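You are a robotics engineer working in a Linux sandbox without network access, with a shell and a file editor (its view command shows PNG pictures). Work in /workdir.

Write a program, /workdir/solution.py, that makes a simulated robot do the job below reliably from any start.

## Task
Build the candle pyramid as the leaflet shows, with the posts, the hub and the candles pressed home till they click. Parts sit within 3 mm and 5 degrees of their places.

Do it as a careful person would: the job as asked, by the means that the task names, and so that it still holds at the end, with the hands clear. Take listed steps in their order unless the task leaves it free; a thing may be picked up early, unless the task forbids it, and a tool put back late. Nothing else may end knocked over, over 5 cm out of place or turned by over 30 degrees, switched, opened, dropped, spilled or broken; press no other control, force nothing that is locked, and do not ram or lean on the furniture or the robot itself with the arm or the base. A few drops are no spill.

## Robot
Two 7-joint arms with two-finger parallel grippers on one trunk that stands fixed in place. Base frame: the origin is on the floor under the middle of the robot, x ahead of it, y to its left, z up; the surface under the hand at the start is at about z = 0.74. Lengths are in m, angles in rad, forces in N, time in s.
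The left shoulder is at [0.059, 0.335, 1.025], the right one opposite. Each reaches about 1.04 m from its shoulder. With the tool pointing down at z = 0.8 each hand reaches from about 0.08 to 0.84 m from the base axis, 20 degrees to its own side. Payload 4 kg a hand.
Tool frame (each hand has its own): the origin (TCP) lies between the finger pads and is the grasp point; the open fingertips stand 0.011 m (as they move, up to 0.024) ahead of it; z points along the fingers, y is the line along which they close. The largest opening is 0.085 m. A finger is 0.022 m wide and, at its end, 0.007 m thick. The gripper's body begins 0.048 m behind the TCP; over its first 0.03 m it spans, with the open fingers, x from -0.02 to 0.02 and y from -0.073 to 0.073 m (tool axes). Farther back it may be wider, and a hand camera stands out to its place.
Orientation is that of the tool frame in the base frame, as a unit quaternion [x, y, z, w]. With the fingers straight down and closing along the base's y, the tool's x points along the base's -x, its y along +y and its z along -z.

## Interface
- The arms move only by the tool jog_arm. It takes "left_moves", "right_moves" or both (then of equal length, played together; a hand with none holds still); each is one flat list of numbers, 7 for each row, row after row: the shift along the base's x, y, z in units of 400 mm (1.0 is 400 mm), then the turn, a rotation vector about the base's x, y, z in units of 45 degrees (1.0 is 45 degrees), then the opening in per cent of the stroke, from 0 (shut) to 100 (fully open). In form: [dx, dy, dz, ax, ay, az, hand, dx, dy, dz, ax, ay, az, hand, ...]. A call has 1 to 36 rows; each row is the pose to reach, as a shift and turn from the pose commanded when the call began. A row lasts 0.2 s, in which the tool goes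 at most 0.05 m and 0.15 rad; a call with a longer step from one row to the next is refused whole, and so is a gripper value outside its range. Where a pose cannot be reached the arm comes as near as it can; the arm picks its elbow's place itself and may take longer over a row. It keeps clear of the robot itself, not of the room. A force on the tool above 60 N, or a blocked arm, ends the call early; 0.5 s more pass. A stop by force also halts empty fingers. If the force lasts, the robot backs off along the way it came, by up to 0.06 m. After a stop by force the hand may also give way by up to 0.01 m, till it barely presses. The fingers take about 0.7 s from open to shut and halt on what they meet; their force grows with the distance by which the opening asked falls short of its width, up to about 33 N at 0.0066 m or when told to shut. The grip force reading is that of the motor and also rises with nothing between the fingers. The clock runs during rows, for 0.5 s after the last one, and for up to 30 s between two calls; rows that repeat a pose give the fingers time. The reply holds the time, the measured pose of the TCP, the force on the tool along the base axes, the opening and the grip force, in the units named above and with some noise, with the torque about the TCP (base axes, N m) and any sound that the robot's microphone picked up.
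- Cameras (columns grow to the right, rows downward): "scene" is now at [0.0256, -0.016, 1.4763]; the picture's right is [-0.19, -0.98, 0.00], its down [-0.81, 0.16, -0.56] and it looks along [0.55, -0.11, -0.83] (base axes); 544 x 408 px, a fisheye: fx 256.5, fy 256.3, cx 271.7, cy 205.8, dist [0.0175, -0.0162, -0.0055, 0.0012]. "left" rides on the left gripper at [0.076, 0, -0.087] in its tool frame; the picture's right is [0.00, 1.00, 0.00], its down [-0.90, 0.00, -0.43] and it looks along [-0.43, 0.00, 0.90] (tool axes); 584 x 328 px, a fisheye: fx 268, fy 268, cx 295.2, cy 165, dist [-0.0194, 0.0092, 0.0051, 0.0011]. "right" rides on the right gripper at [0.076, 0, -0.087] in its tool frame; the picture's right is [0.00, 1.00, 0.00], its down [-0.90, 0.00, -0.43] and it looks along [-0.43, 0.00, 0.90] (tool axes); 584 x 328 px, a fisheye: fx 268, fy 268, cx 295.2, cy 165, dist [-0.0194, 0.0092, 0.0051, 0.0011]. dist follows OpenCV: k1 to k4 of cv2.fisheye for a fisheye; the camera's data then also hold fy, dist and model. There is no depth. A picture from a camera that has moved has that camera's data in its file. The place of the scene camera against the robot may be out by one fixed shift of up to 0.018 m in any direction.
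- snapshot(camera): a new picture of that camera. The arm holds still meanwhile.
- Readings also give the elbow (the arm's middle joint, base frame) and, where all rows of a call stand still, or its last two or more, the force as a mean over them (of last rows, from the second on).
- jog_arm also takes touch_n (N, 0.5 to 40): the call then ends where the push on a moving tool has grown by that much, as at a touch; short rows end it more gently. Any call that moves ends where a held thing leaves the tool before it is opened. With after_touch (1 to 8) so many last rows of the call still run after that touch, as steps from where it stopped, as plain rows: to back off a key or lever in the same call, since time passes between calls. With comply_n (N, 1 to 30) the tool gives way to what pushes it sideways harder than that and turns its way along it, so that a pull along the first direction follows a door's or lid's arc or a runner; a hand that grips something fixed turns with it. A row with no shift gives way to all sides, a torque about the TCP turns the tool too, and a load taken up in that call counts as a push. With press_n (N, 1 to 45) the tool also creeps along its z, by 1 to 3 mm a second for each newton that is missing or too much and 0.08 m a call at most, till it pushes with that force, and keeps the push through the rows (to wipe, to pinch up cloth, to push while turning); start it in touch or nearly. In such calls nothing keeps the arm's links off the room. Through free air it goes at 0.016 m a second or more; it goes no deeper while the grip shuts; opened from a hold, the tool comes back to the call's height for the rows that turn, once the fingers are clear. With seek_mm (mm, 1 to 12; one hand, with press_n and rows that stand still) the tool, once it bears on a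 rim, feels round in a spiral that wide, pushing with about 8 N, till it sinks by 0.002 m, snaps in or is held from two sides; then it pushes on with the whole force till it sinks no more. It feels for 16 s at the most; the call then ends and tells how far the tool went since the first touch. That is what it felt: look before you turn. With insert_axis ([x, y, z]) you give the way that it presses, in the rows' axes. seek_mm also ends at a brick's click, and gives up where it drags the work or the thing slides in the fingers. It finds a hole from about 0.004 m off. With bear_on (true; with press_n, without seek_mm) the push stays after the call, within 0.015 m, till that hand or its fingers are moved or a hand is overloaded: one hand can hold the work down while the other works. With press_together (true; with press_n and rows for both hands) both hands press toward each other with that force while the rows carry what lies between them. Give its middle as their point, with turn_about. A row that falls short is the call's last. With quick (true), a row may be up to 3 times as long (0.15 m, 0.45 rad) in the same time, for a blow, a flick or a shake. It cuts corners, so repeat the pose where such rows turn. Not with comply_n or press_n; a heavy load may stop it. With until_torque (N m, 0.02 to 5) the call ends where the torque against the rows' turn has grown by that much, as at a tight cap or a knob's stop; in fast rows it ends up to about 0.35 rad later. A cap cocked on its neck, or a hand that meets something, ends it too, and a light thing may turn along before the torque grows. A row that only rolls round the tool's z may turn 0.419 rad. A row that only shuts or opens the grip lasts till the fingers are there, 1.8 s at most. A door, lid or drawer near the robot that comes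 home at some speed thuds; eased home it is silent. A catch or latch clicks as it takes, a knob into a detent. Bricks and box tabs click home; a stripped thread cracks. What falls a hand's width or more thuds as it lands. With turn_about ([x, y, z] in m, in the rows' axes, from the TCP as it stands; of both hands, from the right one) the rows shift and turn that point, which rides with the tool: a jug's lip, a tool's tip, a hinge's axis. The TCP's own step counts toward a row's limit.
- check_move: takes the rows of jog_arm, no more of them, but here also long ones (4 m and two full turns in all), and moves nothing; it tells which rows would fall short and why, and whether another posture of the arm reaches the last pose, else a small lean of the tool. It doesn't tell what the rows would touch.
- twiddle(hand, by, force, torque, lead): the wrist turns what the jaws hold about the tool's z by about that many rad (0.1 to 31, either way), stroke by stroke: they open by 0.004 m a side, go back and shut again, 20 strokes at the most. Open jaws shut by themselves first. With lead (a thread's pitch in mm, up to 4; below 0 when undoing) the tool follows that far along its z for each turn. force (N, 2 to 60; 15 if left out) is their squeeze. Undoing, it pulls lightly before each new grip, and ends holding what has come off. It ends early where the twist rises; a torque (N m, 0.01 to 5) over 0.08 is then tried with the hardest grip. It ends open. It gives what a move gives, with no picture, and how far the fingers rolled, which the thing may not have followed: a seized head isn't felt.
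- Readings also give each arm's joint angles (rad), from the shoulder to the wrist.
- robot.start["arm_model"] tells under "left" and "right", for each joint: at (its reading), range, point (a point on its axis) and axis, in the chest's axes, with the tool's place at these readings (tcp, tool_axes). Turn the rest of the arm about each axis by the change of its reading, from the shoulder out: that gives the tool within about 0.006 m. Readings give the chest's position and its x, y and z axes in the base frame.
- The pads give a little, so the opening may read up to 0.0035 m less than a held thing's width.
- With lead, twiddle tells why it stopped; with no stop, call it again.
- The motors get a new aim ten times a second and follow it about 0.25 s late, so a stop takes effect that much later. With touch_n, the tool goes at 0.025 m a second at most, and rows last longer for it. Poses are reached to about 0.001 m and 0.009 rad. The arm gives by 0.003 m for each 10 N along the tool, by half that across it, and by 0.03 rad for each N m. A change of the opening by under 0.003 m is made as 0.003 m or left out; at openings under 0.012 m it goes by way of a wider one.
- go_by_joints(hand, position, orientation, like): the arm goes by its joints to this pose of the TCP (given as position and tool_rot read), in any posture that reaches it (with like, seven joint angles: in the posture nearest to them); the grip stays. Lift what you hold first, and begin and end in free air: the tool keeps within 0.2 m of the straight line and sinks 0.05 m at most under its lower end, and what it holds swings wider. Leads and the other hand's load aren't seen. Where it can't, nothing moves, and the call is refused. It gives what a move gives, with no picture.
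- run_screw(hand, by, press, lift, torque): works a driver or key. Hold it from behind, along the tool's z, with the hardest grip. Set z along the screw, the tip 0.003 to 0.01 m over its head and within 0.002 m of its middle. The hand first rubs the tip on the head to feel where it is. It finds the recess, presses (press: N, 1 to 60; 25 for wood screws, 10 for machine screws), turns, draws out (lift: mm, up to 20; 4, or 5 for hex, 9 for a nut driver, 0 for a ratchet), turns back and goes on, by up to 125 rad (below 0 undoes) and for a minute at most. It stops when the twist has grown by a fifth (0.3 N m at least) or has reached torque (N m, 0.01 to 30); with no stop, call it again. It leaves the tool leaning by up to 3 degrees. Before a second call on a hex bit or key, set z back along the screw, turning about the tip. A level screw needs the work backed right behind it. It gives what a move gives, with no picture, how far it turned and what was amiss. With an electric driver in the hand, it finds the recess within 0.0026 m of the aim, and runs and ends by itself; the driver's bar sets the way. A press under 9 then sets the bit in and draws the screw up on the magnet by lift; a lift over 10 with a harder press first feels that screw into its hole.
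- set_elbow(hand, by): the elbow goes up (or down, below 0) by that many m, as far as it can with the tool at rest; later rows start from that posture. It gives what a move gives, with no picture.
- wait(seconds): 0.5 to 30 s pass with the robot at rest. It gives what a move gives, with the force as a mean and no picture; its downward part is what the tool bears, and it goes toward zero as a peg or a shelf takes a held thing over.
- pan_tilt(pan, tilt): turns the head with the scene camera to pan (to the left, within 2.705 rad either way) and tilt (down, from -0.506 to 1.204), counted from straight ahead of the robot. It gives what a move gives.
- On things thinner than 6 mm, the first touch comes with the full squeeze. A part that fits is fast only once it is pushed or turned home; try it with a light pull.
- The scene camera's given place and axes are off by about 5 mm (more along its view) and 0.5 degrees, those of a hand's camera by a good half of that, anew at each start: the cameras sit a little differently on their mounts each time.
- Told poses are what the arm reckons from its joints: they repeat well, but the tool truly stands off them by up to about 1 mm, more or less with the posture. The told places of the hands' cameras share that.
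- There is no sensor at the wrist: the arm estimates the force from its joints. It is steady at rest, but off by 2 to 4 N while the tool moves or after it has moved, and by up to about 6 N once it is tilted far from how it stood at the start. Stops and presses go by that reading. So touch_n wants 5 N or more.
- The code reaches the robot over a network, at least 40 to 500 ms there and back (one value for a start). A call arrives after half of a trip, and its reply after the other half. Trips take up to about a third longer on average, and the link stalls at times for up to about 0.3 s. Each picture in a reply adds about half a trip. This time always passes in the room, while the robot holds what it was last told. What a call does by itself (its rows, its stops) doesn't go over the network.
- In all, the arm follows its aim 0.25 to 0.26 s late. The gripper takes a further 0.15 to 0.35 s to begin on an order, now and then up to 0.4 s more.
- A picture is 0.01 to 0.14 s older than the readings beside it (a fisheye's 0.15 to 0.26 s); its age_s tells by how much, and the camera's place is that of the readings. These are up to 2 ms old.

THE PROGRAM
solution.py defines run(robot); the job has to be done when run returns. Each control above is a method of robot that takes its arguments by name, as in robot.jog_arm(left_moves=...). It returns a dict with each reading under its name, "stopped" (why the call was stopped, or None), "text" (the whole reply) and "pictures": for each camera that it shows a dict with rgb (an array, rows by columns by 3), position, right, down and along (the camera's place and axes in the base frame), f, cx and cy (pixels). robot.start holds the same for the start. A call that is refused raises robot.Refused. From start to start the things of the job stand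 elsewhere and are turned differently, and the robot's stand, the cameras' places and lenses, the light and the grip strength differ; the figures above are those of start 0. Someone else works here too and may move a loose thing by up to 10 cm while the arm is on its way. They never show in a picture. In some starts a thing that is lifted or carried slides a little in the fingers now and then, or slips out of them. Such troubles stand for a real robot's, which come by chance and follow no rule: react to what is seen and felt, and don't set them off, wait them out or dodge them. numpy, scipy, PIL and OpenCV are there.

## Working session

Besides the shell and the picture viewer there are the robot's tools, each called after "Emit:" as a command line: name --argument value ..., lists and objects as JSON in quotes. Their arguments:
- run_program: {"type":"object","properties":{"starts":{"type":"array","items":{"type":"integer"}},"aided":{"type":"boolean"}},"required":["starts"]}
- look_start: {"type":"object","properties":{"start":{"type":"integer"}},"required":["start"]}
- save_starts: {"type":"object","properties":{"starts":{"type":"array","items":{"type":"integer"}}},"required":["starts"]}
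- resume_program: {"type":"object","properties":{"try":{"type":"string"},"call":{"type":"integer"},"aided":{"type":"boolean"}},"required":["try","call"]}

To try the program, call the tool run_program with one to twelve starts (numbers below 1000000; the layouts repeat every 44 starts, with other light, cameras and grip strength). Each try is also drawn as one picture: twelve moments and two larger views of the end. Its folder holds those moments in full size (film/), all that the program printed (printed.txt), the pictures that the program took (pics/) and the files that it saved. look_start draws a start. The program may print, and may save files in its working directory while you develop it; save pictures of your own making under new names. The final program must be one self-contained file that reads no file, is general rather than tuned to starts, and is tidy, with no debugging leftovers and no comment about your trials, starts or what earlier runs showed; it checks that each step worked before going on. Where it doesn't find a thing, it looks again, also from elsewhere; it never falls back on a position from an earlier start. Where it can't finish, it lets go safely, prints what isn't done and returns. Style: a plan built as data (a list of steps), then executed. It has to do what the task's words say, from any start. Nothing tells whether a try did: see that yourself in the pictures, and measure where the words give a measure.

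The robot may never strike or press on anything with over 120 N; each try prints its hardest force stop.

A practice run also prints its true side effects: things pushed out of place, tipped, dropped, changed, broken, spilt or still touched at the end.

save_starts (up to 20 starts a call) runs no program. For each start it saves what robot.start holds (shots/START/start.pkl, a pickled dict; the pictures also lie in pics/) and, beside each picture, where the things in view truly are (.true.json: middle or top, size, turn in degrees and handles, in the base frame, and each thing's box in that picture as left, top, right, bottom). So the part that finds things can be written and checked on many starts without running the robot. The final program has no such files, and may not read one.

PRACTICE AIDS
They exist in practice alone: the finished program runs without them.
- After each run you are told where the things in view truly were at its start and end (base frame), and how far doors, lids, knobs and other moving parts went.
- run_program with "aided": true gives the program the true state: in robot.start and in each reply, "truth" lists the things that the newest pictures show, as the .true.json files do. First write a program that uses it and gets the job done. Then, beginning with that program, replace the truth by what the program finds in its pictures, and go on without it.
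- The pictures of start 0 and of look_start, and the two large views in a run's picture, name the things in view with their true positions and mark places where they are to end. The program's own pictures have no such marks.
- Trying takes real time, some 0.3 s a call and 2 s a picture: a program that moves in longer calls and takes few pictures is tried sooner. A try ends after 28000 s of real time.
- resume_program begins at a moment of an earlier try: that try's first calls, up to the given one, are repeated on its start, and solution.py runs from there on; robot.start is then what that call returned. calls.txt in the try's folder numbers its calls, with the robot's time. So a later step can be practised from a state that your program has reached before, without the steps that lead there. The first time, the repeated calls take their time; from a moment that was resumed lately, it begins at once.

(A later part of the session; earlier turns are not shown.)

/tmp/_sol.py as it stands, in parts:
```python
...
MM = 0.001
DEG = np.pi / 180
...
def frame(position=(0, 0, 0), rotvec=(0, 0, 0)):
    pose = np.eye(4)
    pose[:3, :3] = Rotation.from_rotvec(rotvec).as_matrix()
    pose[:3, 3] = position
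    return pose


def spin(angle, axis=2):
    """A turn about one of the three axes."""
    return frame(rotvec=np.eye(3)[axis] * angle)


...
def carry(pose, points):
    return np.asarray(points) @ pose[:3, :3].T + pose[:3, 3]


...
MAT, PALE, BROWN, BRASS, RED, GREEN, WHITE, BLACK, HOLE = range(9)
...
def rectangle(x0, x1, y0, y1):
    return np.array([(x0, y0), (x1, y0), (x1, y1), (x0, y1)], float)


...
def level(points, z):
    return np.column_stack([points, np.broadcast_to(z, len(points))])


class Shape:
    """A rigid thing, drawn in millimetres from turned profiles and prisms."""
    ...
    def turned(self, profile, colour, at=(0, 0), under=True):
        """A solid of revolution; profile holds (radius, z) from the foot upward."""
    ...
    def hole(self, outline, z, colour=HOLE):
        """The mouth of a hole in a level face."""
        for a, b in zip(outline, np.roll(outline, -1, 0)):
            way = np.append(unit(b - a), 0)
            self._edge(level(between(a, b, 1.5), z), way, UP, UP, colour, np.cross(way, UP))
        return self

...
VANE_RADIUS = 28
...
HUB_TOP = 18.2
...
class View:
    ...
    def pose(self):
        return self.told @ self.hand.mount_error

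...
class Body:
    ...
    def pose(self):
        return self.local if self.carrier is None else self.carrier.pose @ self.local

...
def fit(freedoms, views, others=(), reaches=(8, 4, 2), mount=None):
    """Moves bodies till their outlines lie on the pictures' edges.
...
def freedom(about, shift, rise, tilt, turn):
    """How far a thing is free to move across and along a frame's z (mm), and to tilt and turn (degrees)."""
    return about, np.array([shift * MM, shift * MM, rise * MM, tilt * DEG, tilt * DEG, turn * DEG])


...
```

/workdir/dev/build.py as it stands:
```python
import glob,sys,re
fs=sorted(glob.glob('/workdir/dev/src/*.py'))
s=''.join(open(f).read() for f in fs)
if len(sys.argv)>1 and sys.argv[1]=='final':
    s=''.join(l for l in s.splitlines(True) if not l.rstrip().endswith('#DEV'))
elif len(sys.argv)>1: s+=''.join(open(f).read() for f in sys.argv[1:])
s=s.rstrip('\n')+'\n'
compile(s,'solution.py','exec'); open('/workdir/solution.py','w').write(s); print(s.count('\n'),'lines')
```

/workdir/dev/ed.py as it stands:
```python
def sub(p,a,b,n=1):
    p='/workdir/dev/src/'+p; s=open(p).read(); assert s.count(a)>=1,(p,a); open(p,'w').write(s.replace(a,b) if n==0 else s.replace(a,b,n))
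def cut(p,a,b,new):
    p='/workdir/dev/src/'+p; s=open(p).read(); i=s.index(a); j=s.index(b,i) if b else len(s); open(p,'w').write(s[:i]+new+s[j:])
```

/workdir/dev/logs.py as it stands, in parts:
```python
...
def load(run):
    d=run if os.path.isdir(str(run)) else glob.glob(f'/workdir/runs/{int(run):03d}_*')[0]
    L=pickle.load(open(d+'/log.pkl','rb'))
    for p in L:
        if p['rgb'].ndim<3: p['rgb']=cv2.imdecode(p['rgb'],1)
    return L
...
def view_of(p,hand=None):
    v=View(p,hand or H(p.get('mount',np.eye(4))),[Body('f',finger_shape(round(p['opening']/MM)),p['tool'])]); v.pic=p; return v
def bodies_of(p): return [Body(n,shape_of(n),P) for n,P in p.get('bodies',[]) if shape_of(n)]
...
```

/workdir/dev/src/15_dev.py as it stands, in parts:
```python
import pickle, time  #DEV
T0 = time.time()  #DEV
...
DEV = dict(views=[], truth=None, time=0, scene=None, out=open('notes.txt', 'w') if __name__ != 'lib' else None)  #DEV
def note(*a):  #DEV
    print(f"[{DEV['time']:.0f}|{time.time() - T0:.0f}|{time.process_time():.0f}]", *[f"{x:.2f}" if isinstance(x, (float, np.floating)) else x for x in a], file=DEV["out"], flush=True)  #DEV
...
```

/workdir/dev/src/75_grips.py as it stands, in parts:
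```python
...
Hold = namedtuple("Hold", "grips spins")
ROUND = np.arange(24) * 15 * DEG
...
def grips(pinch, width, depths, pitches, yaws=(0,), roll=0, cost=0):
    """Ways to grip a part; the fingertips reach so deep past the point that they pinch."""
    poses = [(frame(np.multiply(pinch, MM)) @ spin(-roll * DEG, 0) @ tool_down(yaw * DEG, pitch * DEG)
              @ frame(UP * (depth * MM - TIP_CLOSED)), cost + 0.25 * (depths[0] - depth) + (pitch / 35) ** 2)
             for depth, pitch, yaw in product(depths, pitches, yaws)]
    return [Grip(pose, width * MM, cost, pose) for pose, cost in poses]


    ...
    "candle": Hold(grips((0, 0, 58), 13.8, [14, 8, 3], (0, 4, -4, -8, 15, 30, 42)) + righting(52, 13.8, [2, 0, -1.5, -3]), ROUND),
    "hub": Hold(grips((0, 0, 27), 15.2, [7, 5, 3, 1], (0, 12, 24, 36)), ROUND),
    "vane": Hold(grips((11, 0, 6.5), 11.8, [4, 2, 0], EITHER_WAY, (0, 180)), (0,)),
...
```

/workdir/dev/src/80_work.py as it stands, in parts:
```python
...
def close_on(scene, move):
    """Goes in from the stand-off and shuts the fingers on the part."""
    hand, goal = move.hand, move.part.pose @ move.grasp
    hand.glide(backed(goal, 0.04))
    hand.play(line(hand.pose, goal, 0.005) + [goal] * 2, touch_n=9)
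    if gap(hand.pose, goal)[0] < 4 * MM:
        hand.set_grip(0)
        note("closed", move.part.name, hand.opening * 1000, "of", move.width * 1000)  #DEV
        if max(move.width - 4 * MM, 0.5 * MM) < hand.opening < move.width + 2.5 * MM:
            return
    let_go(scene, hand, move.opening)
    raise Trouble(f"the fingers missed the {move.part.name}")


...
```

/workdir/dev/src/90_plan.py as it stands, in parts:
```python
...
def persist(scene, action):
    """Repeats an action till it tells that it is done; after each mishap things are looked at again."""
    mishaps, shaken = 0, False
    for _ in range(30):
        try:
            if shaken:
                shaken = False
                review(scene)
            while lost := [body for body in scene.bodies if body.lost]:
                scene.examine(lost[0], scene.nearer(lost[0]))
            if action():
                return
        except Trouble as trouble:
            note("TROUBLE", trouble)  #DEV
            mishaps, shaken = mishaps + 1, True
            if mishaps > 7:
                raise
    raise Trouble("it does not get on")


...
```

```bash
cd /workdir/runs/020_start1; cat printed.txt | head -5; grep -E "DROPPED|DRAG|GIVEN|PLAN|closed|TOUCH|TROUBLE|DOUBT|SECOND|UNSEATED|SITS|TURN|DETOUR|RIDERS|examine|locate|press |FINAL|left the tool" notes.txt | cut -c1-200
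```

```text
solution.py:2190: UserWarning: Gimbal lock detected. Setting third angle to zero since it is not possible to uniquely determine all angles.
  detour(scene, parts)
[100|80|11] locate rack 3 [(1.09, 0), (1.03, 0), (0.8, 0)]
[189|154|29] PLAN spindle 2.81 left [751.6 274.  915.8][ 137.6   14.8 -179.5] [565.6  22.8 922.8][-125.1   14.8 -179.9] 29.60
[212|175|33] examine spindle ('[ 1.3  0.2 -0.6][ 0.2 -0.6  0.7]', 0, 0.55, 0.31)
[212|176|34] PLAN spindle 2.65 left [751.  273.7 915.2][138.3  15.1 180. ] [565.6  22.8 922.8][-125.1   14.8 -179.9] 29.60
[227|185|34] closed spindle 8.00 of 7.60
[253|212|35] TOUCH spindle (0, 0) [-0.1 -0.6  0.4][-0.   0.1  0.4]
[270|226|37] PLAN tree 3.01 left [425.  166.5 775.9][ -75.   30. -180.] [530.    4.1 808.9][-163.7   30.1  179.8] 42.80
[287|240|38] examine tree ('[ 0.6  0.4 -0.7][0.1 0.  0.1]', 0, 0.57, 0.38)
[287|240|39] PLAN tree 3.01 left [417.3 169.  775.2][-135.    30.1  179.9] [530.    4.1 808.9][-163.7   30.1  179.8] 42.80
[299|248|39] closed tree 20.70 of 20.80
[315|266|39] TOUCH tree (0, 0) [-0.5  0.1 -0.8][-0.3 -0.4 -0.1]
[328|278|41] PLAN tree 3.26 left [647.  499.9 775.8][104.9  30.  179.9] [566.1  60.6 809.7][ 59.8  27.6 177.8] 42.80
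[353|297|44] examine tree ('[ 0.7  0.6 -0.9][-0.  0. -0.]', 0, 0.65, 0.48)
[353|298|45] PLAN tree 3.26 left [647.7 500.5 775. ][104.9  30.  179.9] [566.1  60.6 809.7][ 59.8  27.6 177.8] 42.80
[368|308|45] closed tree 20.40 of 20.80
[387|329|46] TOUCH tree (0, 0) [ 1.7  1.  -1.5][0.  0.1 0.2]
[398|342|51] PLAN snowman 3.60 right [395.8 348.  790.7][-150.    29.9  180. ] [592.8   3.2 826.3][ -58.1   27.6 -177.9] 40.00
[443|373|52] examine snowman ('[ 1.2  0.3 -1.4][ 0.1  0.  -0.2]', 0, 0.82, 0.61)
[443|377|55] PLAN snowman 3.61 right [396.9 348.2 789.3][-150.3   29.9  179.9] [592.8   3.2 826.3][ -58.1   27.6 -177.9] 40.00
[462|389|55] closed snowman 17.70 of 18.00
[472|402|59] DROPPED snowman [360.6 265.1 821.4][-0.2 -0.   0.2]
[499|422|61] examine snowman ('[ 1.2 33.6 11.5][-69.9  74.4  65.4]', 94, 0.81, 0.59)
[499|422|61] TROUBLE dropped
[556|467|64] examine snowman ('[-1.1  0.   0.6][-0.7  0.1  0.1]', 95, 0.76, 0.56)
[556|467|64] PLAN snowman
[556|471|68] TURN 0.62 spindle 60.00
[576|484|69] closed spindle 8.00 of 7.60
[592|502|70] PLAN snowman 9.23 left [362.6 333.  765.7][  87.1   43.  -179.6] [596.8  53.4 807.1][-122.   -51.1 -175.6] 45.00
[606|515|73] closed snowman 22.80 of 23.00
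[621|530|73] DOUBT snowman [-0.  -0.3 -1.5][ 0.3 -0.2  0. ] sup 0.61 0.30 106
[639|551|74] SECOND snowman [ 0.4 -0.4 -0. ][-0.4 -0.3 -0.1] sup 0.56 0.29 107
[658|570|75] TOUCH snowman (0, 0) [ 1.   1.1 -3.1][-0.   0.   0.2]
[678|585|76] PLAN post 1.30 left [584.6 323.3 894.6][-75.    0.1 179.8] [571.3  91.1 899.6][-65.2  -0.2 179.9] 42.00
[697|601|79] examine post ('[ 0.3  0.3 -0.5][-0. -0. -0.]', 0, 0.75, 0.32)
[697|601|79] PLAN post 1.30 left [584.8 323.6 894. ][-75.    0.1 179.9] [571.3  91.1 899.6][-65.2  -0.2 179.9] 42.00
[711|611|79] closed post 19.60 of 20.00
[718|617|79] DROPPED post [600.8 211.1 803.8][ 5.9 -0.1 -0. ]
[741|637|84] examine post ('[ 9.3 -1.7 31.3][-54.1  85.7  38.8]', 99, 0.77, 0.44)
[741|637|84] TROUBLE dropped
[796|683|89] examine post ('[ 0.1  0.6 -0.6][-0.2 -0.  -0.2]', 99, 0.77, 0.41)
[796|684|91] DRAG post left [630.5 251.  796.2][ -0.   0. 176.] [35.  0.  0.]
[841|724|94] examine post ('[ 42.6 -19.9 -21.5][ 7.5 -4.1  5.8]', 90, 0.87, 0.6)
[841|724|94] PLAN post 1.17 left [577.7 377.9 894.3][   0.    -0.2 -179.8] [571.3  91.1 899.6][-65.1  -0.2 179.9] 42.00
[859|741|96] examine post ('[-1.4  1.6  1.7][0.8 0.7 0.2]', 1, 0.67, 0.21)
[859|741|97] PLAN post 1.18 left [578.1 377.5 896. ][   0.2    0.5 -179.1] [571.3  91.1 899.6][-65.1  -0.2 179.9] 42.00
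[878|754|97] closed post 19.60 of 20.00
[895|774|97] TOUCH post (0, 0) [ 0.9 -0.9  3.4][-0.3 -0.   0.2]
[896|776|97] press 12 3.06 0
[898|779|97] press 17 2.86 0
[900|781|97] press 22 1.36 1
[917|796|98] PLAN post
[917|800|101] DETOUR 9.55 left 15.30 [670.2 190.  749.2][ -99.5   89.9 -163.9] [440.   82.5 750. ][-90.  90.   0.]
[932|810|101] closed post 15.10 of 15.30
[973|851|107] examine post ('[ 0.  -0.4 -1. ][ 0.1 -0.1  0.1]', 90, 0.79, 0.45)
[973|851|108] PLAN post 11.46 right [439.8 -68.6 767.2][ -90.1   30.  -179.9] [567.2 -61.1 900.8][ 114.6  -59.8 -179.8] 42.00
[1004|877|111] examine post ('[ 0.9 -0.4  0.5][-0.2 -0.1 -0. ]', 90, 0.9, 0.67)
[1004|877|112] PLAN post 11.01 right [440.6 -68.2 766.9][ -90.1   29.9 -179.7] [566.6 -59.9 900. ][ 114.6  -59.8 -179.8] 42.00
[1020|887|112] closed post 19.60 of 20.00
[1034|903|112] DOUBT post [-0.2  0.2 -2.1][-0.3 -0.1 -0. ] sup 0.86 0.56 103
[1053|924|113] SECOND post [-0.1  0.1 -0.4][-0.  0.  0.] sup 0.85 0.57 97
[1072|944|114] TOUCH post (0, 0) [-0.3  0.6  1.1][ 0.1 -0.2  0.3]
[1074|947|114] press 12 0.76 0
[1076|949|114] press 17 -0.44 1
[1098|968|114] PLAN beam 2.50 left [373.1  21.  765.4][-77.8   0.  179.9] [566.   23.9 923.8][-94.9  -0.2 180. ] 48.00
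[1123|988|117] examine beam ('[18.  51.8 -1. ][-0.  -0.1 -0.4]', 0, 0.9, 0.78)
[1123|988|117] PLAN beam 2.77 left [391.   72.7 764.4][-78.2  -0.  180. ] [566.   23.9 923.8][-94.9  -0.2 180. ] 48.00
[1140|999|117] closed beam 26.00 of 26.00
[1146|1006|117] DROPPED beam [411.   95.6 845.8][101.4   0.2  -0.1]
[1168|1026|121] examine beam ('[-0.   0.8 -1.5][0.2 0.1 1.5]', 0, 0.83, 0.72)
[1168|1026|121] TROUBLE dropped
[1221|1069|126] examine beam ('[ 0.1  0.2 -0.4][ 0.   0.  -0.1]', 0, 0.83, 0.69)
[1221|1070|126] PLAN beam 2.88 left [411.1  96.7 764.4][ -77.2   -0.  -180. ] [565.1  23.7 923.9][-95.1  -0.2 180. ] 48.00
[1235|1079|126] closed beam 26.00 of 26.00
[1258|1112|127] TOUCH beam (0, 0) [ 0.1 -0.3  0.1][-0.2 -0.4  0.1]
[1276|1127|129] PLAN candle 1.79 left [492.5 367.3 807.2][-75.1  15.5 179.7] [495.7 -17.4 832. ][-178.9   15.  -179.8] 35.80
[1293|1142|130] examine candle ('[0.4 0.3 3. ][-0.1  0.1  0.1]', 1, 0.78, 0.65)
[1293|1143|131] PLAN candle 1.77 left [494.2 368.3 810.2][-44.9  15.6 179.9] [495.7 -17.4 832. ][-178.9   15.  -179.8] 35.80
[1305|1151|132] closed candle 13.60 of 13.80
[1313|1159|132] DROPPED candle [478.4 237.5 797.3][-46.5 -11.4  -6.6]
[1333|1176|134] examine candle ('[68.1 41.6  6. ][-75.3 108.6 105.3]', 91, 0.81, 0.67)
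[1333|1176|134] TROUBLE dropped
[1381|1215|136] examine candle ('[ 0.3  0.3 -1. ][0.9 0.5 1. ]', 90, 0.73, 0.64)
[1381|1217|138] DRAG candle left [521.3 333.  777.4][  30.    0. -176.] [-30.3 -17.5   0. ]
[1418|1248|140] examine candle ('[ 1.7 -0.1 -0.3][-0.1 -0.1  0.4]', 90, 0.78, 0.71)
[1418|1249|141] PLAN candle 1.84 left [492.2 411.1 806.8][ -90.    15.  -179.9] [495.5 -17.  832.3][-179.1   15.  -179.8] 35.80
[1438|1267|142] examine candle ('[0.2 0.4 0.9][-0.1  0.2 -0. ]', 0, 0.82, 0.69)
[1438|1268|143] PLAN candle 1.85 left [493.2 411.6 807.7][-75.   14.9 179.9] [495.5 -17.  832.3][-179.1   15.  -179.8] 35.80
[1456|1280|143] closed candle 13.90 of 13.80
[1466|1292|143] DOUBT candle [-1.4 -0.   1. ][-0.1  3.3  0. ] sup 0.72 0.41 65
[1483|1311|144] SECOND candle [-1.2 -0.1  1.7][-0.2  1.9  0. ] sup 0.73 0.42 64
[1501|1330|144] TOUCH candle (0, 0) [ 0.1 -0.4  0.4][ 0.1 -0.1  0.3]
[1503|1333|144] press 12 0.06 0
[1505|1337|144] press 17 -0.75 1
[1525|1355|145] PLAN hub 1.53 left [461.6 250.2 782.4][ -7.3  12.1 179.9] [562.7  22.  981.3][-149.4   11.8 -180. ] 37.20
[1540|1371|149] examine hub ('[ 0.6  0.3 -0.4][ 0.1 -0.1  0.1]', 0, 0.84, 0.73)
[1540|1372|149] PLAN hub 1.53 left [462.1 250.4 782. ][  -7.2   12.  -180. ] [562.7  22.  981.3][-149.4   11.8 -180. ] 37.20
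[1556|1383|149] closed hub 17.20 of 15.20
[1564|1390|150] DROPPED hub [470.6 201.8 828.4][-12.   -3.5  -5.1]
[1587|1411|152] examine hub ('[-10.4  -4.5  -5.7][ 5.6  2.2 -2.7]', 0, 0.84, 0.72)
[1587|1411|152] TROUBLE dropped
[1640|1454|157] examine hub ('[-0.  -0.1 -0.3][-0.1  0.  -0.1]', 0, 0.77, 0.68)
[1640|1454|157] PLAN hub 1.53 left [460.3 197.5 782. ][-15.   -0.1 179.7] [565.6  23.3 981.5][-28.3   0.1 179.8] 37.20
[1656|1466|157] closed hub 17.70 of 15.20
[1660|1468|157] TROUBLE the fingers missed the hub
[1709|1509|161] examine hub ('[-0.3  0.4  0.2][ 0.1 -0.  -0. ]', 0, 0.81, 0.7)
[1709|1509|162] PLAN hub 1.56 left [463.9 198.1 781.8][  0.2  11.9 179.7] [562.7  21.2 981. ][-148.2   11.7  179.9] 37.20
[1726|1521|162] closed hub 17.70 of 15.20
[1730|1524|162] TROUBLE the fingers missed the hub
[1779|1564|167] examine hub ('[ 0.2 -0.6  0. ][-0.   0.1 -1. ]', 0, 0.83, 0.72)
[1779|1565|167] PLAN hub 1.53 left [460.5 197.6 782.3][-15.7  -0.1 179.7] [565.5  22.9 981.2][-27.3   0.1 179.9] 37.20
[1794|1575|167] closed hub 17.70 of 15.20
[1797|1577|167] TROUBLE the fingers missed the hub
[1850|1619|171] examine hub ('[-0.1  0.3 -0.2][ 0.2  0.  -0.3]', 0, 0.83, 0.72)
[1850|1619|171] PLAN hub 1.53 left [461.  197.8 782. ][-16.   -0.1 179.8] [565.6  23.1 981.2][-29.6   0.1 179.8] 37.20
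[1868|1632|172] closed hub 17.70 of 15.20
[1871|1634|172] TROUBLE the fingers missed the hub
[1904|1662|176] RIDERS spindle 3 [(2, 1), (2, -1), (2, 4), (1, -117), (1, -119), (1, 124), (1, -121)]
[1927|1681|179] examine hub ('[-0.7 -0.5  0.2][-0.   0.1  0.2]', 0, 0.81, 0.71)
[1927|1682|180] PLAN hub 1.56 left [464.1 197.4 781.8][ -1.   12.  179.7] [563.1  21.  981. ][-149.1   11.8  179.9] 37.20
[1944|1694|180] closed hub 17.70 of 15.20
[1948|1697|180] TROUBLE the fingers missed the hub
[1999|1738|184] examine hub ('[ 0.  -0.6 -0. ][-0.   0.1 -1. ]', 0, 0.8, 0.7)
[1999|1739|184] PLAN hub 1.54 left [460.8 197.  782.3][-16.8  -0.  179.7] [565.7  23.1 981.5][-29.5   0.2 179.9] 37.20
[2016|1750|184] closed hub 17.70 of 15.20
[2019|1752|184] TROUBLE the fingers missed the hub
[2071|1793|189] examine hub ('[-0.4  0.3  0. ][ 0.   0.1 -0. ]', 0, 0.78, 0.67)
[2071|1793|189] PLAN hub 1.52 left [460.8 197.4 782.2][-16.7   0.  179.7] [565.7  23.5 981.6][-28.3   0.1 179.7] 37.20
[2088|1805|189] closed hub 17.70 of 15.20
[2091|1807|189] TROUBLE the fingers missed the hub
[2091|1807|189] GIVEN UP hub the fingers missed the hub
[2122|1831|191] FINAL base:759/0 beam:905/0 candle:781/0 hub:758/0 post:834/0 post:834/0 snowman:805/0 spindle:849/0 tree:804/0 tree:804/0 vane:747/32 vane:747/32 vane:747/32 vane:760/18 vane:764/2 va
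```

```bash
cd /workdir/runs; grep -H "closed" */notes.txt | awk '{split($1,a,"/"); print $3,$6,$4,a[1]}' | sort | awk '{k=$1" "$2; v[k]=v[k]" "$3} END{for(k in v) print k":"v[k]}' | sort | cut -c1-260; grep -H -B1 "closed hub" */notes.txt | cut -c1-150; cd ../dev; python3 - <<'EOF'
from logs import *
L=load(20); print([(i,p['tag']) for i,p in enumerate(L) if 'hub' in p['tag']])
EOF
```

```text
beam 26.00: 25.90 25.90 26.00 26.00 26.00 26.00 26.00 26.00 26.00 26.00
candle 13.80: 13.60 13.70 13.90 13.90 13.90 13.90 13.90 13.90 13.90 13.90 13.90 13.90 13.90 13.90 13.90 14.00 14.00 14.00 14.00 14.10 14.10 14.10 14.10 14.10 14.10 14.10 14.10 14.10 14.10 14.10 14.10 14.10 14.10
hub 15.20: 16.70 17.20 17.20 17.30 17.30 17.50 17.60 17.70 17.70 17.70 17.70 17.70 17.70 17.70
post 15.30: 15.10
post 20.00: 19.50 19.50 19.50 19.50 19.50 19.50 19.50 19.60 19.60 19.60 19.60 19.60 19.60 19.60 19.60 19.60 19.60 19.60 19.70 19.70 20.10
snowman 18.00: 16.70 17.30 17.60 17.60 17.70 17.70 17.70 17.70 17.70 17.70
snowman 23.00: 22.80
spindle 13.00: 12.80
spindle 7.60: 8.00 8.00 8.00 8.00 8.00 8.00 8.00 8.00 8.00 8.10 8.10 8.10 8.10
tree 20.80: 19.80 19.90 19.90 19.90 20.00 20.10 20.10 20.10 20.10 20.10 20.30 20.30 20.40 20.40 20.50 20.50 20.50 20.50 20.50 20.70 20.70 20.70 20.80
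vane 11.80: 11.90 11.90 11.90 11.90 11.90 11.90 11.90 11.90 11.90 11.90 12.00 12.00 12.00 12.00 12.00 12.00 12.00 12.00 12.00 12.00 12.00 12.00 12.00 12.00 12.00 12.00 12.00 12.00 12.10 12.10 12.10 12.10 12.10 12.10 12.10 12.10 12.10 12.10 12.10 12.10 12.10 12
vane 16.12: 12.00 16.40
vane 16.69: 16.80 16.80
vane 16.70: 16.60 16.60 16.70 16.70 17.30
vane 2.00: 2.60
vane 6.80: 6.70
015_start0/notes.txt-[990]    mv r 2 [510.6 105.3 784.6] err [0.4 0.5 2.1][ 0.2 -0.2  0. ] w 17.30 F [ 0.6 -0.5  3.9]  
015_start0/notes.txt:[990] closed hub 17.30 of 15.20
--
015_start1/notes.txt-[982]    mv l 2 [462.4 249.2 783.9] err [ 0.3 -0.8  1.3][ 0.1 -0.  -0.1] w 17.20 F [-0.1 -1.3  3.5]  
015_start1/notes.txt:[982] closed hub 17.20 of 15.20
--
015_start2/notes.txt-[1269]    mv r 2 [471.  129.2 784.4] err [-0.2  0.   0.8][-0.4  0.  -0.1] w 17.60 F [-1.3 -0.3  0. ]  
015_start2/notes.txt:[1269] closed hub 17.60 of 15.20
--
016_start4/notes.txt-[1209]    mv l 2 [465.7 184.  783.1] err [ 0.1 -0.1  0.2][0. 0. 0.] w 16.70 F [0.  0.5 0. ] q [ 0.4  0.7  0.1  1.9 -0.1  0.6 -0.1
016_start4/notes.txt:[1209] closed hub 16.70 of 15.20
--
016_start5/notes.txt-[1431]    mv r 2 [525.6  55.2 783.8] err [0.1 0.1 1.1][ 0.1 -0.2  0. ] w 17.30 F [ 0.1 -0.4  2.2] q [ 0.6  1.  -0.3  1.2  0.5  1.
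016_start5/notes.txt:[1431] closed hub 17.30 of 15.20
--
018_start11/notes.txt-[1558]    mv l 2 [578.  220.  784.5] err [ 0.7 -0.6  1.4][-0.  -0.3  0. ] w 17.50 F [0.8 0.3 4.6] q [ 0.1  1.   0.1  1.2 -0.4  1
018_start11/notes.txt:[1558] closed hub 17.50 of 15.20
--
020_start1/notes.txt-[1556|1383|149]    mv l 2 [463.9 250.2 783.8] err [ 1.2 -0.6  1.3][-0.1 -0.1  0. ] w 17.20 F [0.4 0.2 5.5] q [ 0.1  0.7 -0.1  1.7
020_start1/notes.txt:[1556|1383|149] closed hub 17.20 of 15.20
--
020_start1/notes.txt-[1656|1466|157]    mv l 2 [461.  197.9 782.2] err [ 0.5 -0.1  0.6][-0.  -0.1  0. ] w 17.70 F [0.6 1.5 1.8] q [ 0.2  0.7 -0.1  1.9
020_start1/notes.txt:[1656|1466|157] closed hub 17.70 of 15.20
--
020_start1/notes.txt-[1726|1521|162]    mv l 2 [464.8 197.4 784. ] err [ 0.5 -0.6  1.4][ 0.  -0.1  0. ] w 17.70 F [1.8 0.  4. ] q [ 0.2  0.8 -0.1  1.7
020_start1/notes.txt:[1726|1521|162] closed hub 17.70 of 15.20
--
020_start1/notes.txt-[1794|1575|167]    mv l 2 [461.8 197.7 782.2] err [0.2 0.  0.5][0. 0. 0.] w 17.70 F [1.  0.6 3.6] q [ 0.2  0.7 -0.2  1.9  0.2  0.
020_start1/notes.txt:[1794|1575|167] closed hub 17.70 of 15.20
--
020_start1/notes.txt-[1868|1632|172]    mv l 2 [461.5 197.6 782.1] err [ 0.2 -0.1  0.2][ 0.1 -0.   0. ] w 17.70 F [-0.2 -0.4  0.2] q [ 0.4  0.7  0.1  
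020_start1/notes.txt:[1868|1632|172] closed hub 17.70 of 15.20
--
020_start1/notes.txt-[1944|1694|180]    mv l 2 [465.4 196.9 783.8] err [ 0.5 -0.3  1.2][ 0.1 -0.1  0.1] w 17.70 F [1.1 1.1 4.9] q [ 0.4  0.8  0.1  1.7
020_start1/notes.txt:[1944|1694|180] closed hub 17.70 of 15.20
--
020_start1/notes.txt-[2016|1750|184]    mv l 2 [461.  197.3 782.3] err [0.  0.  0.1][0. 0. 0.] w 17.70 F [-0.3  0.5  0.4] q [ 0.4  0.7  0.1  1.9 -0.1 
020_start1/notes.txt:[2016|1750|184] closed hub 17.70 of 15.20
--
020_start1/notes.txt-[2088|1805|189]    mv l 2 [461.1 197.4 782.5] err [0.  0.  0.2][ 0.2 -0.4  0. ] w 17.70 F [-1.3  0.  -0.4] q [ 0.3  0.7  0.   1.9
020_start1/notes.txt:[2088|1805|189] closed hub 17.70 of 15.20
[(161, 'examine hub'), (162, 'pre hub'), (165, 'examine hub'), (172, 'examine hub'), (173, 'pre hub'), (180, 'examine hub'), (181, 'pre hub'), (188, 'examine hub'), (189, 'pre hub'), (196, 'examine hub'), (197, 'pre hub'), (204, 'examine hub'), (205, 'pre hub'), (212, 'examine hub'), (213, 'pre hub'), (220, 'examine hub'), (221, 'pre hub')]
```

```bash
cd /workdir/dev; python3 logs.py 20 5 159:hub 160:hub 161:hub 162:hub 171:hub 173:hub
```

```text
(no output)
```

View /workdir/v/a.png

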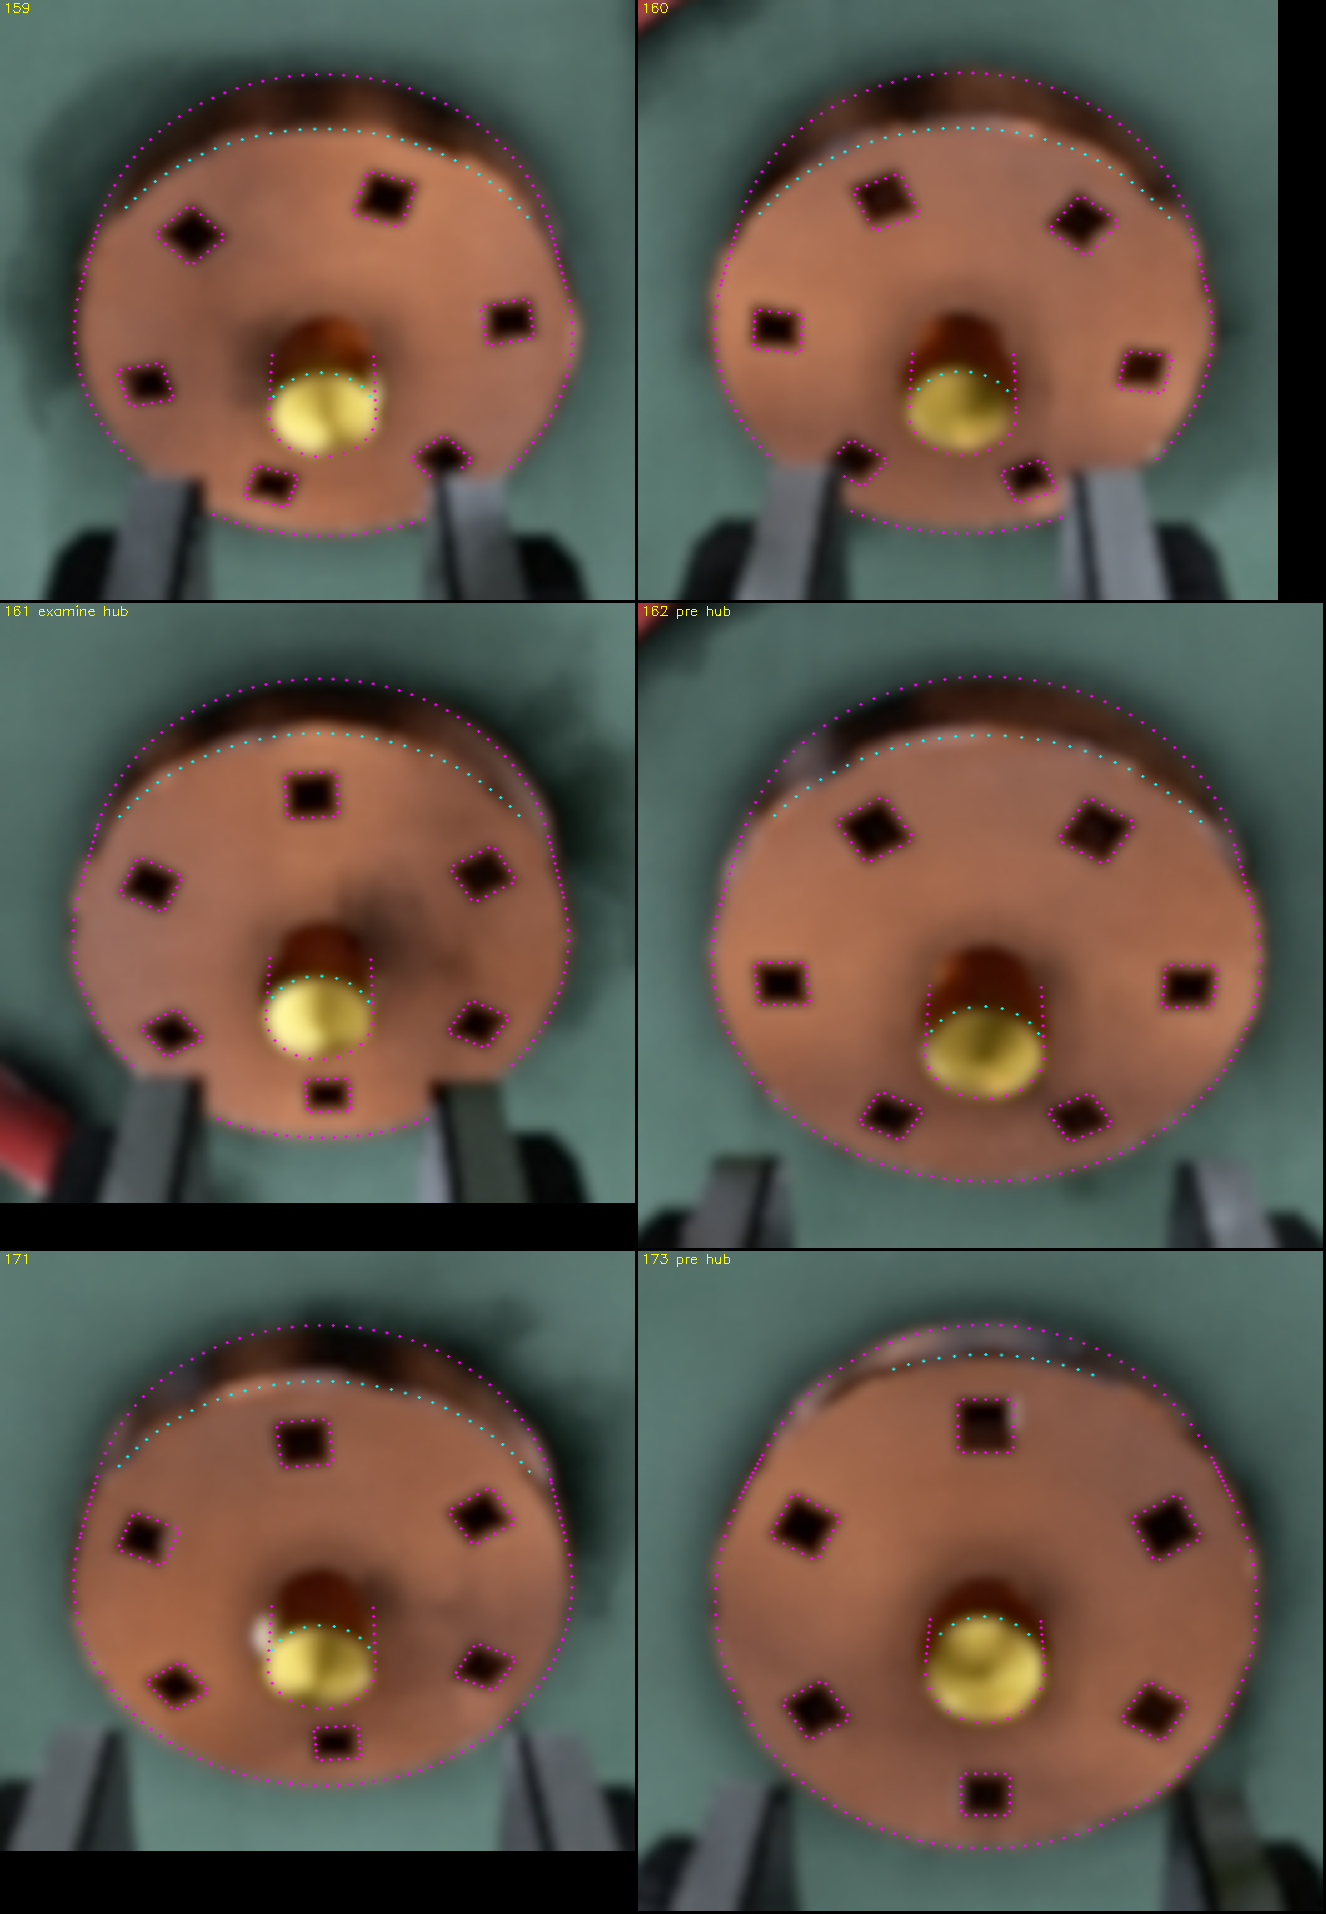

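```bash
cd /workdir/dev; cat > t52.py <<'EOF'
from logs import *
L=load(20)
def mk(r0,zb,rb,zc,rc):
    shape = Shape().turned([(37.6, 0), (37.6, HUB_TOP)], BROWN)
    if r0 is None: shape.turned([(7.6, HUB_TOP), (7.6, 33), (1, 36)], BRASS, under=False)
    else: shape.turned([(r0, HUB_TOP), (rb, zb), (rc, zc)], BROWN, under=False).turned([(rc, zc), (1, 36)], BRASS, under=False)
    mouth = level(rectangle(VANE_RADIUS - 3.6, VANE_RADIUS + 3.6, -3.6, 3.6), 0)
    for k in range(6): shape.hole(carry(spin(k * 60 * DEG), mouth)[:, :2], HUB_TOP)
    return shape
for a in [(None,)*5,(7,29,8.8,33,7.6),(7,27,8.8,32,7.8),(6.5,28,8.8,34,7.6),(7,30,8.8,32,8)]:
    out=[]
    for i in (161,172,180,188):
        V=[view_of(q) for q in L[i-2:i+1]]; B=bodies_of(L[i]); b=[b for b in B if b.name=='hub'][0]; b.shape=mk(*a); p=b.pose
        fit({b:freedom(frame(b.middle),2,2,1,5)},V,B,(5,3,2)); out.append((b.support,b.contrast,b.seen,*(b.pose[:3,3]-p[:3,3])*1000))
    print(a,np.mean(out,0))
EOF
OMP_NUM_THREADS=1 python3 t52.py; python3 - <<'EOF'
from ed import *
sub('75_grips.py','''    "hub": Hold(grips((0, 0, 27), 15.2, [7, 5, 3, 1], (0, 12, 24, 36)), ROUND),''','''    "hub": Hold([grip for pitch in (0, 12, 24, 36) for grip in grips((0, 0, 28), 17.6, [7.5 - pitch / 7], [pitch])], ROUND),''')
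sub('80_work.py','move.width + 2.5 * MM','move.width + 3 * MM')
EOF
```

```text
(None, None, None, None, None) [  0.81   0.71 832.25  -0.     0.    -0.  ]
(7, 29, 8.8, 33, 7.6) [  0.82   0.65 838.5   -0.    -0.     0.  ]
(7, 27, 8.8, 32, 7.8) [  0.82   0.65 841.75  -0.    -0.     0.01]
(6.5, 28, 8.8, 34, 7.6) [  0.81   0.65 847.5   -0.01   0.    -0.01]
(7, 30, 8.8, 32, 8) [  0.82   0.65 842.25  -0.01   0.    -0.01]
```

```bash
cd /workdir/dev; df -h /workdir | tail -1; python3 - <<'EOF'
from ed import *
sub('90_plan.py','''            note("TROUBLE", trouble)  #DEV
''','''            print("Mishap:", trouble)
            note("TROUBLE", trouble)  #DEV
''')
sub('15_dev.py','import pickle, time  #DEV','import pickle, time, warnings  #DEV\nwarnings.filterwarnings("ignore", "Gimbal")  #DEV')
EOF
cat > sum.sh <<'EOF'
#!/bin/bash
# summary of the notable events of runs
for d in "$@"; do echo "== $d"; cat $d/printed.txt | head -12
grep -E "DROPPED|DRAG|GIVEN|TROUBLE|SECOND|UNSEATED|SITS|TURN|DETOUR|RIDERS|locate|FINAL|left the tool|force" $d/notes.txt | cut -c1-250
echo touches: $(grep TOUCH $d/notes.txt | sed -E 's/.*TOUCH ([a-z]{2})[a-z]* \([^)]*\) \[ *[^ ]+ +[^ ]+ +([^] ]+) *\].*/\1\2/')
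echo presses: $(grep "press " $d/notes.txt | grep -v mv | awk '$5>0{print $3}')
echo weak: $(grep -E "CHECK" $d/notes.txt | sed -E 's/.*CHECK ([a-z]+).*sup /\1 /' | awk '$2+$3<0.85 && $4>=30 {print $1":"$2+$3"/"$4}')
done
EOF
chmod +x sum.sh; ./sum.sh ../runs/018_start11; python3 build.py
```

```text
/dev/vda        252G  2.3G   79G   3% /
== ../runs/018_start11
[238] DETOUR 13.54 right 11.80 [ 635.6 -109.   753.2][-50.4   0.1 167.3] [439.  104.4 752.8][ 60.   0. 167.]
[380]    mv l 14 [643.9  12.6 937.5] err [ 0.1  0.7 20.1][-0.3 -0.4  0.1] w 8.10 F [ 1.   0.3 -0.6] q [ 0.4  0.8 -0.4  1.   0.5  1.2  2. ] {'touch_n': 6} stopped in row 8 (left hand): the force on the tool changed by as much as w
[394]    mv l 14 [644.2  12.4 937.2] err [ 0.7  0.5 19.8][-0.4  0.2 -0.2] w 8.10 F [ 0.3  0.6 -1.2] q [ 0.4  0.8 -0.4  1.   0.5  1.2  2. ] {'touch_n': 6} stopped in row 8 (left hand): the force on the tool changed by as much as w
[415] SECOND spindle [ 0.2  0.  -0.2][ 0.1 -0.3  0. ] sup 0.59 0.37 454
[438]    mv l 14 [644.7  11.4 924.3] err [ 1.1 -0.1  7.2][ 0.2  0.1 -0.4] w 8.10 F [-0.9 -0.7  0.5] q [ 0.4  0.9 -0.4  1.   0.6  1.2  2. ] {'touch_n': 6} stopped in row 14 (left hand): the force on the tool changed by as much as 
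[524]    mv l 9 [608.1  -0.4 809.2] err [-0.7 -0.6  6.6][-0.2  0.4  0.2] w 20.00 F [ 0.  -0.4  2.4] q [ 0.8  0.9 -0.   1.3  0.7  0.9  1.4] {'touch_n': 6} stopped in row 9 (left hand): the force on the tool changed by as much as w
[600]    mv l 9 [652.6  49.3 809.8] err [-0.1  1.3  7.1][-0.4  0.   0.2] w 20.50 F [1.5 3.2 2.2] q [ 0.3  1.   0.2  1.1 -0.8  1.2 -1.1] {'touch_n': 6} stopped in row 7 (left hand): the force on the tool changed by as much as w
[798]    mv l 12 [645.1  81.2 913.8] err [ 0.9 -0.2 20.5][-0.1  0.   0.2] w 19.70 F [0.5 0.9 0.8] q [ 0.6  0.9  0.7  1.1 -0.8  1.3 -1.5] {'touch_n': 6} stopped in row 6 (left hand): the force on the tool changed by as much as w
[812]    mv l 12 [643.8  80.7 902.6] err [-0.4 -0.5  9.4][ 0.4 -0.1  0.3] w 19.70 F [0.1 0.3 0.6] q [ 0.6  0.9  0.6  1.1 -0.8  1.3 -1.5] {'touch_n': 6} stopped in row 12 (left hand): the force on the tool changed by as much as 
[917]    mv l 12 [645.6 -53.7 902.3] err [-0.3 -0.2  9. ][ 0.5  0.2 -0.5] w 19.70 F [-0.5 -0.3  0.5] q [ 0.8  1.   0.7  0.9 -0.8  1.3 -2. ] {'touch_n': 6} stopped in row 10 (left hand): the force on the tool changed by as much as 
[1012]    mv l 32 [645.2  20.6 925.5] err [-0.2  0.1  7.2][-0.1 -0.1  0.1] w 25.90 F [ 0.1 -0.6  0. ] q [ 0.6  0.9  0.7  1.1 -0.9  1.3 -1.5] {'touch_n': 6} stopped in row 32 (left hand): the force on the tool changed by as much as 
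[1089]    mv l 12 [581.7  56.6 843.6] err [ 0.6 -0.4 16.5][-0.1 -0.4  0.1] w 14.00 F [ 0.5 -0.3  1.2] q [ 0.2  0.8 -0.6  1.5  0.8  0.9  1.9] {'touch_n': 6} stopped in row 7 (left hand): the force on the tool changed by as much as w
[1103]    mv l 12 [579.6  56.3 835. ] err [-0.6 -0.4  9.9][ 0.5  0.4 -0.3] w 14.00 F [-0.9 -0.9  0.6] q [ 0.3  0.8 -0.6  1.5  0.8  0.9  1.8] {'touch_n': 6} stopped in row 9 (left hand): the force on the tool changed by as much as w
[1187]    mv l 12 [579.5 -34.9 841.7] err [-0.5  0.1 15.5][-0.3 -0.3 -0.2] w 14.00 F [ 1.4 -0.2 -0.3] q [ 0.4  0.9 -0.6  1.3  0.8  1.   1.8] {'touch_n': 6} stopped in row 8 (left hand): the force on the tool changed by as much as w
[1200]    mv l 12 [580.4 -34.7 842. ] err [ 0.1  0.4 16.2][-0.5  0.1 -0.1] w 14.00 F [ 0.7 -0.3  0.3] q [ 0.4  0.9 -0.6  1.3  0.8  1.   1.8] {'touch_n': 6} stopped in row 7 (left hand): the force on the tool changed by as much as w
[1220] SECOND candle [ 0.2  0.1 -0.9][-0.2  1.3  0. ] sup 0.80 0.59 66
[1253] SECOND candle [-0.2 -0.   0.3][ 0.1 -0.2 -0. ] sup 0.75 0.51 67
[1272]    mv l 12 [579.3 -34.9 841.5] err [-0.3  0.2 14.7][-0.2 -0.3  0.2] w 14.00 F [ 0.6  0.4 -1.3] q [ 0.4  0.9 -0.5  1.3  0.8  1.   1.8] {'touch_n': 6} stopped in row 8 (left hand): the force on the tool changed by as much as w
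[1286]    mv l 12 [578.2 -35.3 834.4] err [0.6 0.2 7.9][ 0.3 -0.4 -0.1] w 14.00 F [ 2.2 -1.1  0.8] q [ 0.4  0.9 -0.5  1.3  0.8  1.   1.8] {'touch_n': 6} stopped in row 12 (left hand): the force on the tool changed by as much as 
[1360]    mv l 12 [706.   59.  846.1] err [ 1.  -0.2 10.1][-0.  -0.1 -0. ] w 14.00 F [ 1.2 -0.4  1.3] q [ 0.4  1.   0.1  0.9 -0.   1.1 -0.2] {'touch_n': 6} stopped in row 11 (left hand): the force on the tool changed by as much as 
[1492]    mv r 12 [712.3 -53.1 830.2] err [-0.  -0.9  8.8][-0.   0.  -0.1] w 13.50 F [-1.4 -0.6  0. ] q [-0.1  1.4 -0.3  0.6 -0.8  1.4 -1.2] {'touch_n': 6} stopped in row 11 (right hand): the force on the tool changed by as much as
[1584]    mv l 12 [642.3  20.5 983.9] err [-0.1 -0.6  7.3][-0.   0.  -0.1] w 17.50 F [ 0.2  0.6 -0.2] q [ 0.5  0.7  0.3  1.1 -0.6  1.2 -1.9] {'touch_n': 6} stopped in row 12 (left hand): the force on the tool changed by as much as 
[1675]    mv r 13 [604.8  31.5 983.9] err [0.5 0.7 6.4][-0.1 -0.2  0.1] w 11.90 F [ 2.  -1.3 -1.2] q [ 0.5  0.8 -0.5  0.9  0.7  1.4  1.7] {'touch_n': 6} stopped in row 12 (right hand): the force on the tool changed by as much as
[1760]    mv r 13 [646.7 -31.2 984.1] err [0.5 0.4 6.3][0.1 0.2 0.2] w 11.90 F [-1.1 -0.2 -0.7] q [ 0.5  0.9  0.3  0.7 -0.4  1.5 -1.8] {'touch_n': 6} stopped in row 13 (right hand): the force on the tool changed by as much as
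[1846]    mv r 13 [669.7  27.4 984.5] err [-0.2  0.9  5.8][ 0.2 -0.5 -0. ] w 11.90 F [ 2.9 -1.6 -0.9] q [ 0.6  0.7  0.1  1.1 -0.1  0.9  0.1] {'touch_n': 6} stopped in row 13 (right hand): the force on the tool changed by as much as
[1932]    mv r 13 [613.4 -12.2 987. ] err [ 0.5 -0.2  8.2][-0.   0.1 -0.4] w 11.90 F [ 1.  -0.5 -2. ] q [ 0.5  0.9 -0.1  0.7  0.   1.6  0. ] {'touch_n': 6} stopped in row 13 (right hand): the force on the tool changed by as much as
[1955] DETOUR 6.51 right 16.70 [ 784.2 -234.3  752.5][-63.7  10.4 -30.8] [405.1 -41.2 753. ][ 30.   11.  -29.5]
[1979] DETOUR 6.38 right 16.70 [ 784.2 -234.5  752.9][-63.9  10.8 -30. ] [405.1 -41.2 753. ][ 30.   11.  -29.5]
[2020]    mv r 6 [421.6 -34.7 781.4] err [3.6 1.7 6.5][ 0.7 -0.4 -0. ] w 12.40 F [ 2.1 -0.6  3.6] q [ 0.3  0.8 -0.3  1.7 -0.1  0.7  0. ] {'touch_n': 6} stopped in row 6 (right hand): the force on the tool changed by as much as 
[2110]    mv l 24 [429.6  55.4 845.8] err [-162.   -22.  -185.3][-27.3 -20.6 -67.3] w 0.00 F [-0.4 -0.2 -1. ] q [ 0.1  0.7 -0.2  1.9 -0.8  0.8  0.1]  stopped in row 4 (left hand): the held thing left the tool; the commanded p
[2116] TROUBLE the left hand did not get there (stopped in row 4 (left hand): the held thing left the tool; the commanded pose is now the measured one)
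[2225]    mv l 13 [673.8  -6.3 984.5] err [-0.3 -0.7  8. ][-0.2  0.1 -0.1] w 11.90 F [-0.2  0.9  1.2] q [ 0.4  0.9 -0.3  0.7  0.3  1.3 -0.2] {'touch_n': 6} stopped in row 13 (left hand): the force on the tool changed by as much as 
[2245] DETOUR 7.76 right 6.80 [438.5 105.2 753.2][ 59.7  -0.  167.3] [474.6   2.  753.6][-150.   -7.  -88.]
[2280] DETOUR 7.76 right 6.80 [438.9 104.7 753.2][ 59.7  -0.  167.2] [474.6   2.  753.6][-150.   -7.  -88.]
[2351] DETOUR 8.37 right 11.80 [473.1   2.  746.1][-148.3   -5.8  -76.2] [475.    1.4 757.7][-150.     9.5  -34. ]
[2414] TURN 1.87 vane 90.00
[2500]    mv r 13 [602.7   6.8 984.3] err [ 0.  -0.3  6.6][ 0.3 -0.3  0.2] w 11.90 F [ 1.5 -1.3  0.7] q [ 0.8  0.7  0.3  1.1 -0.1  1.2 -0.4] {'touch_n': 6} stopped in row 13 (right hand): the force on the tool changed by as much as
[2566] FINAL base:759/0 beam:905/0 candle:803/0 hub:956/0 post:834/0 post:834/0 snowman:806/0 spindle:849/0 tree:804/0 tree:804/0 vane:956/3 vane:956/3 vane:956/3 vane:957/3 vane:957/3 vane:957/3
touches: sp13.2 sp12.7 sp0.2 tr-0.4 tr0.2 sn-3. po13.5 po2.4 po2. be0.3 ca9.5 ca2.9 ca8.6 ca9.2 ca7.8 ca0.9 ca3.1 ca1.8 hu0.3 va-0.5 va-0.7 va-1.2 va1.2 va1. va-0.3
presses: 22 22 17 17 17 17 17
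weak:
2248 lines
```

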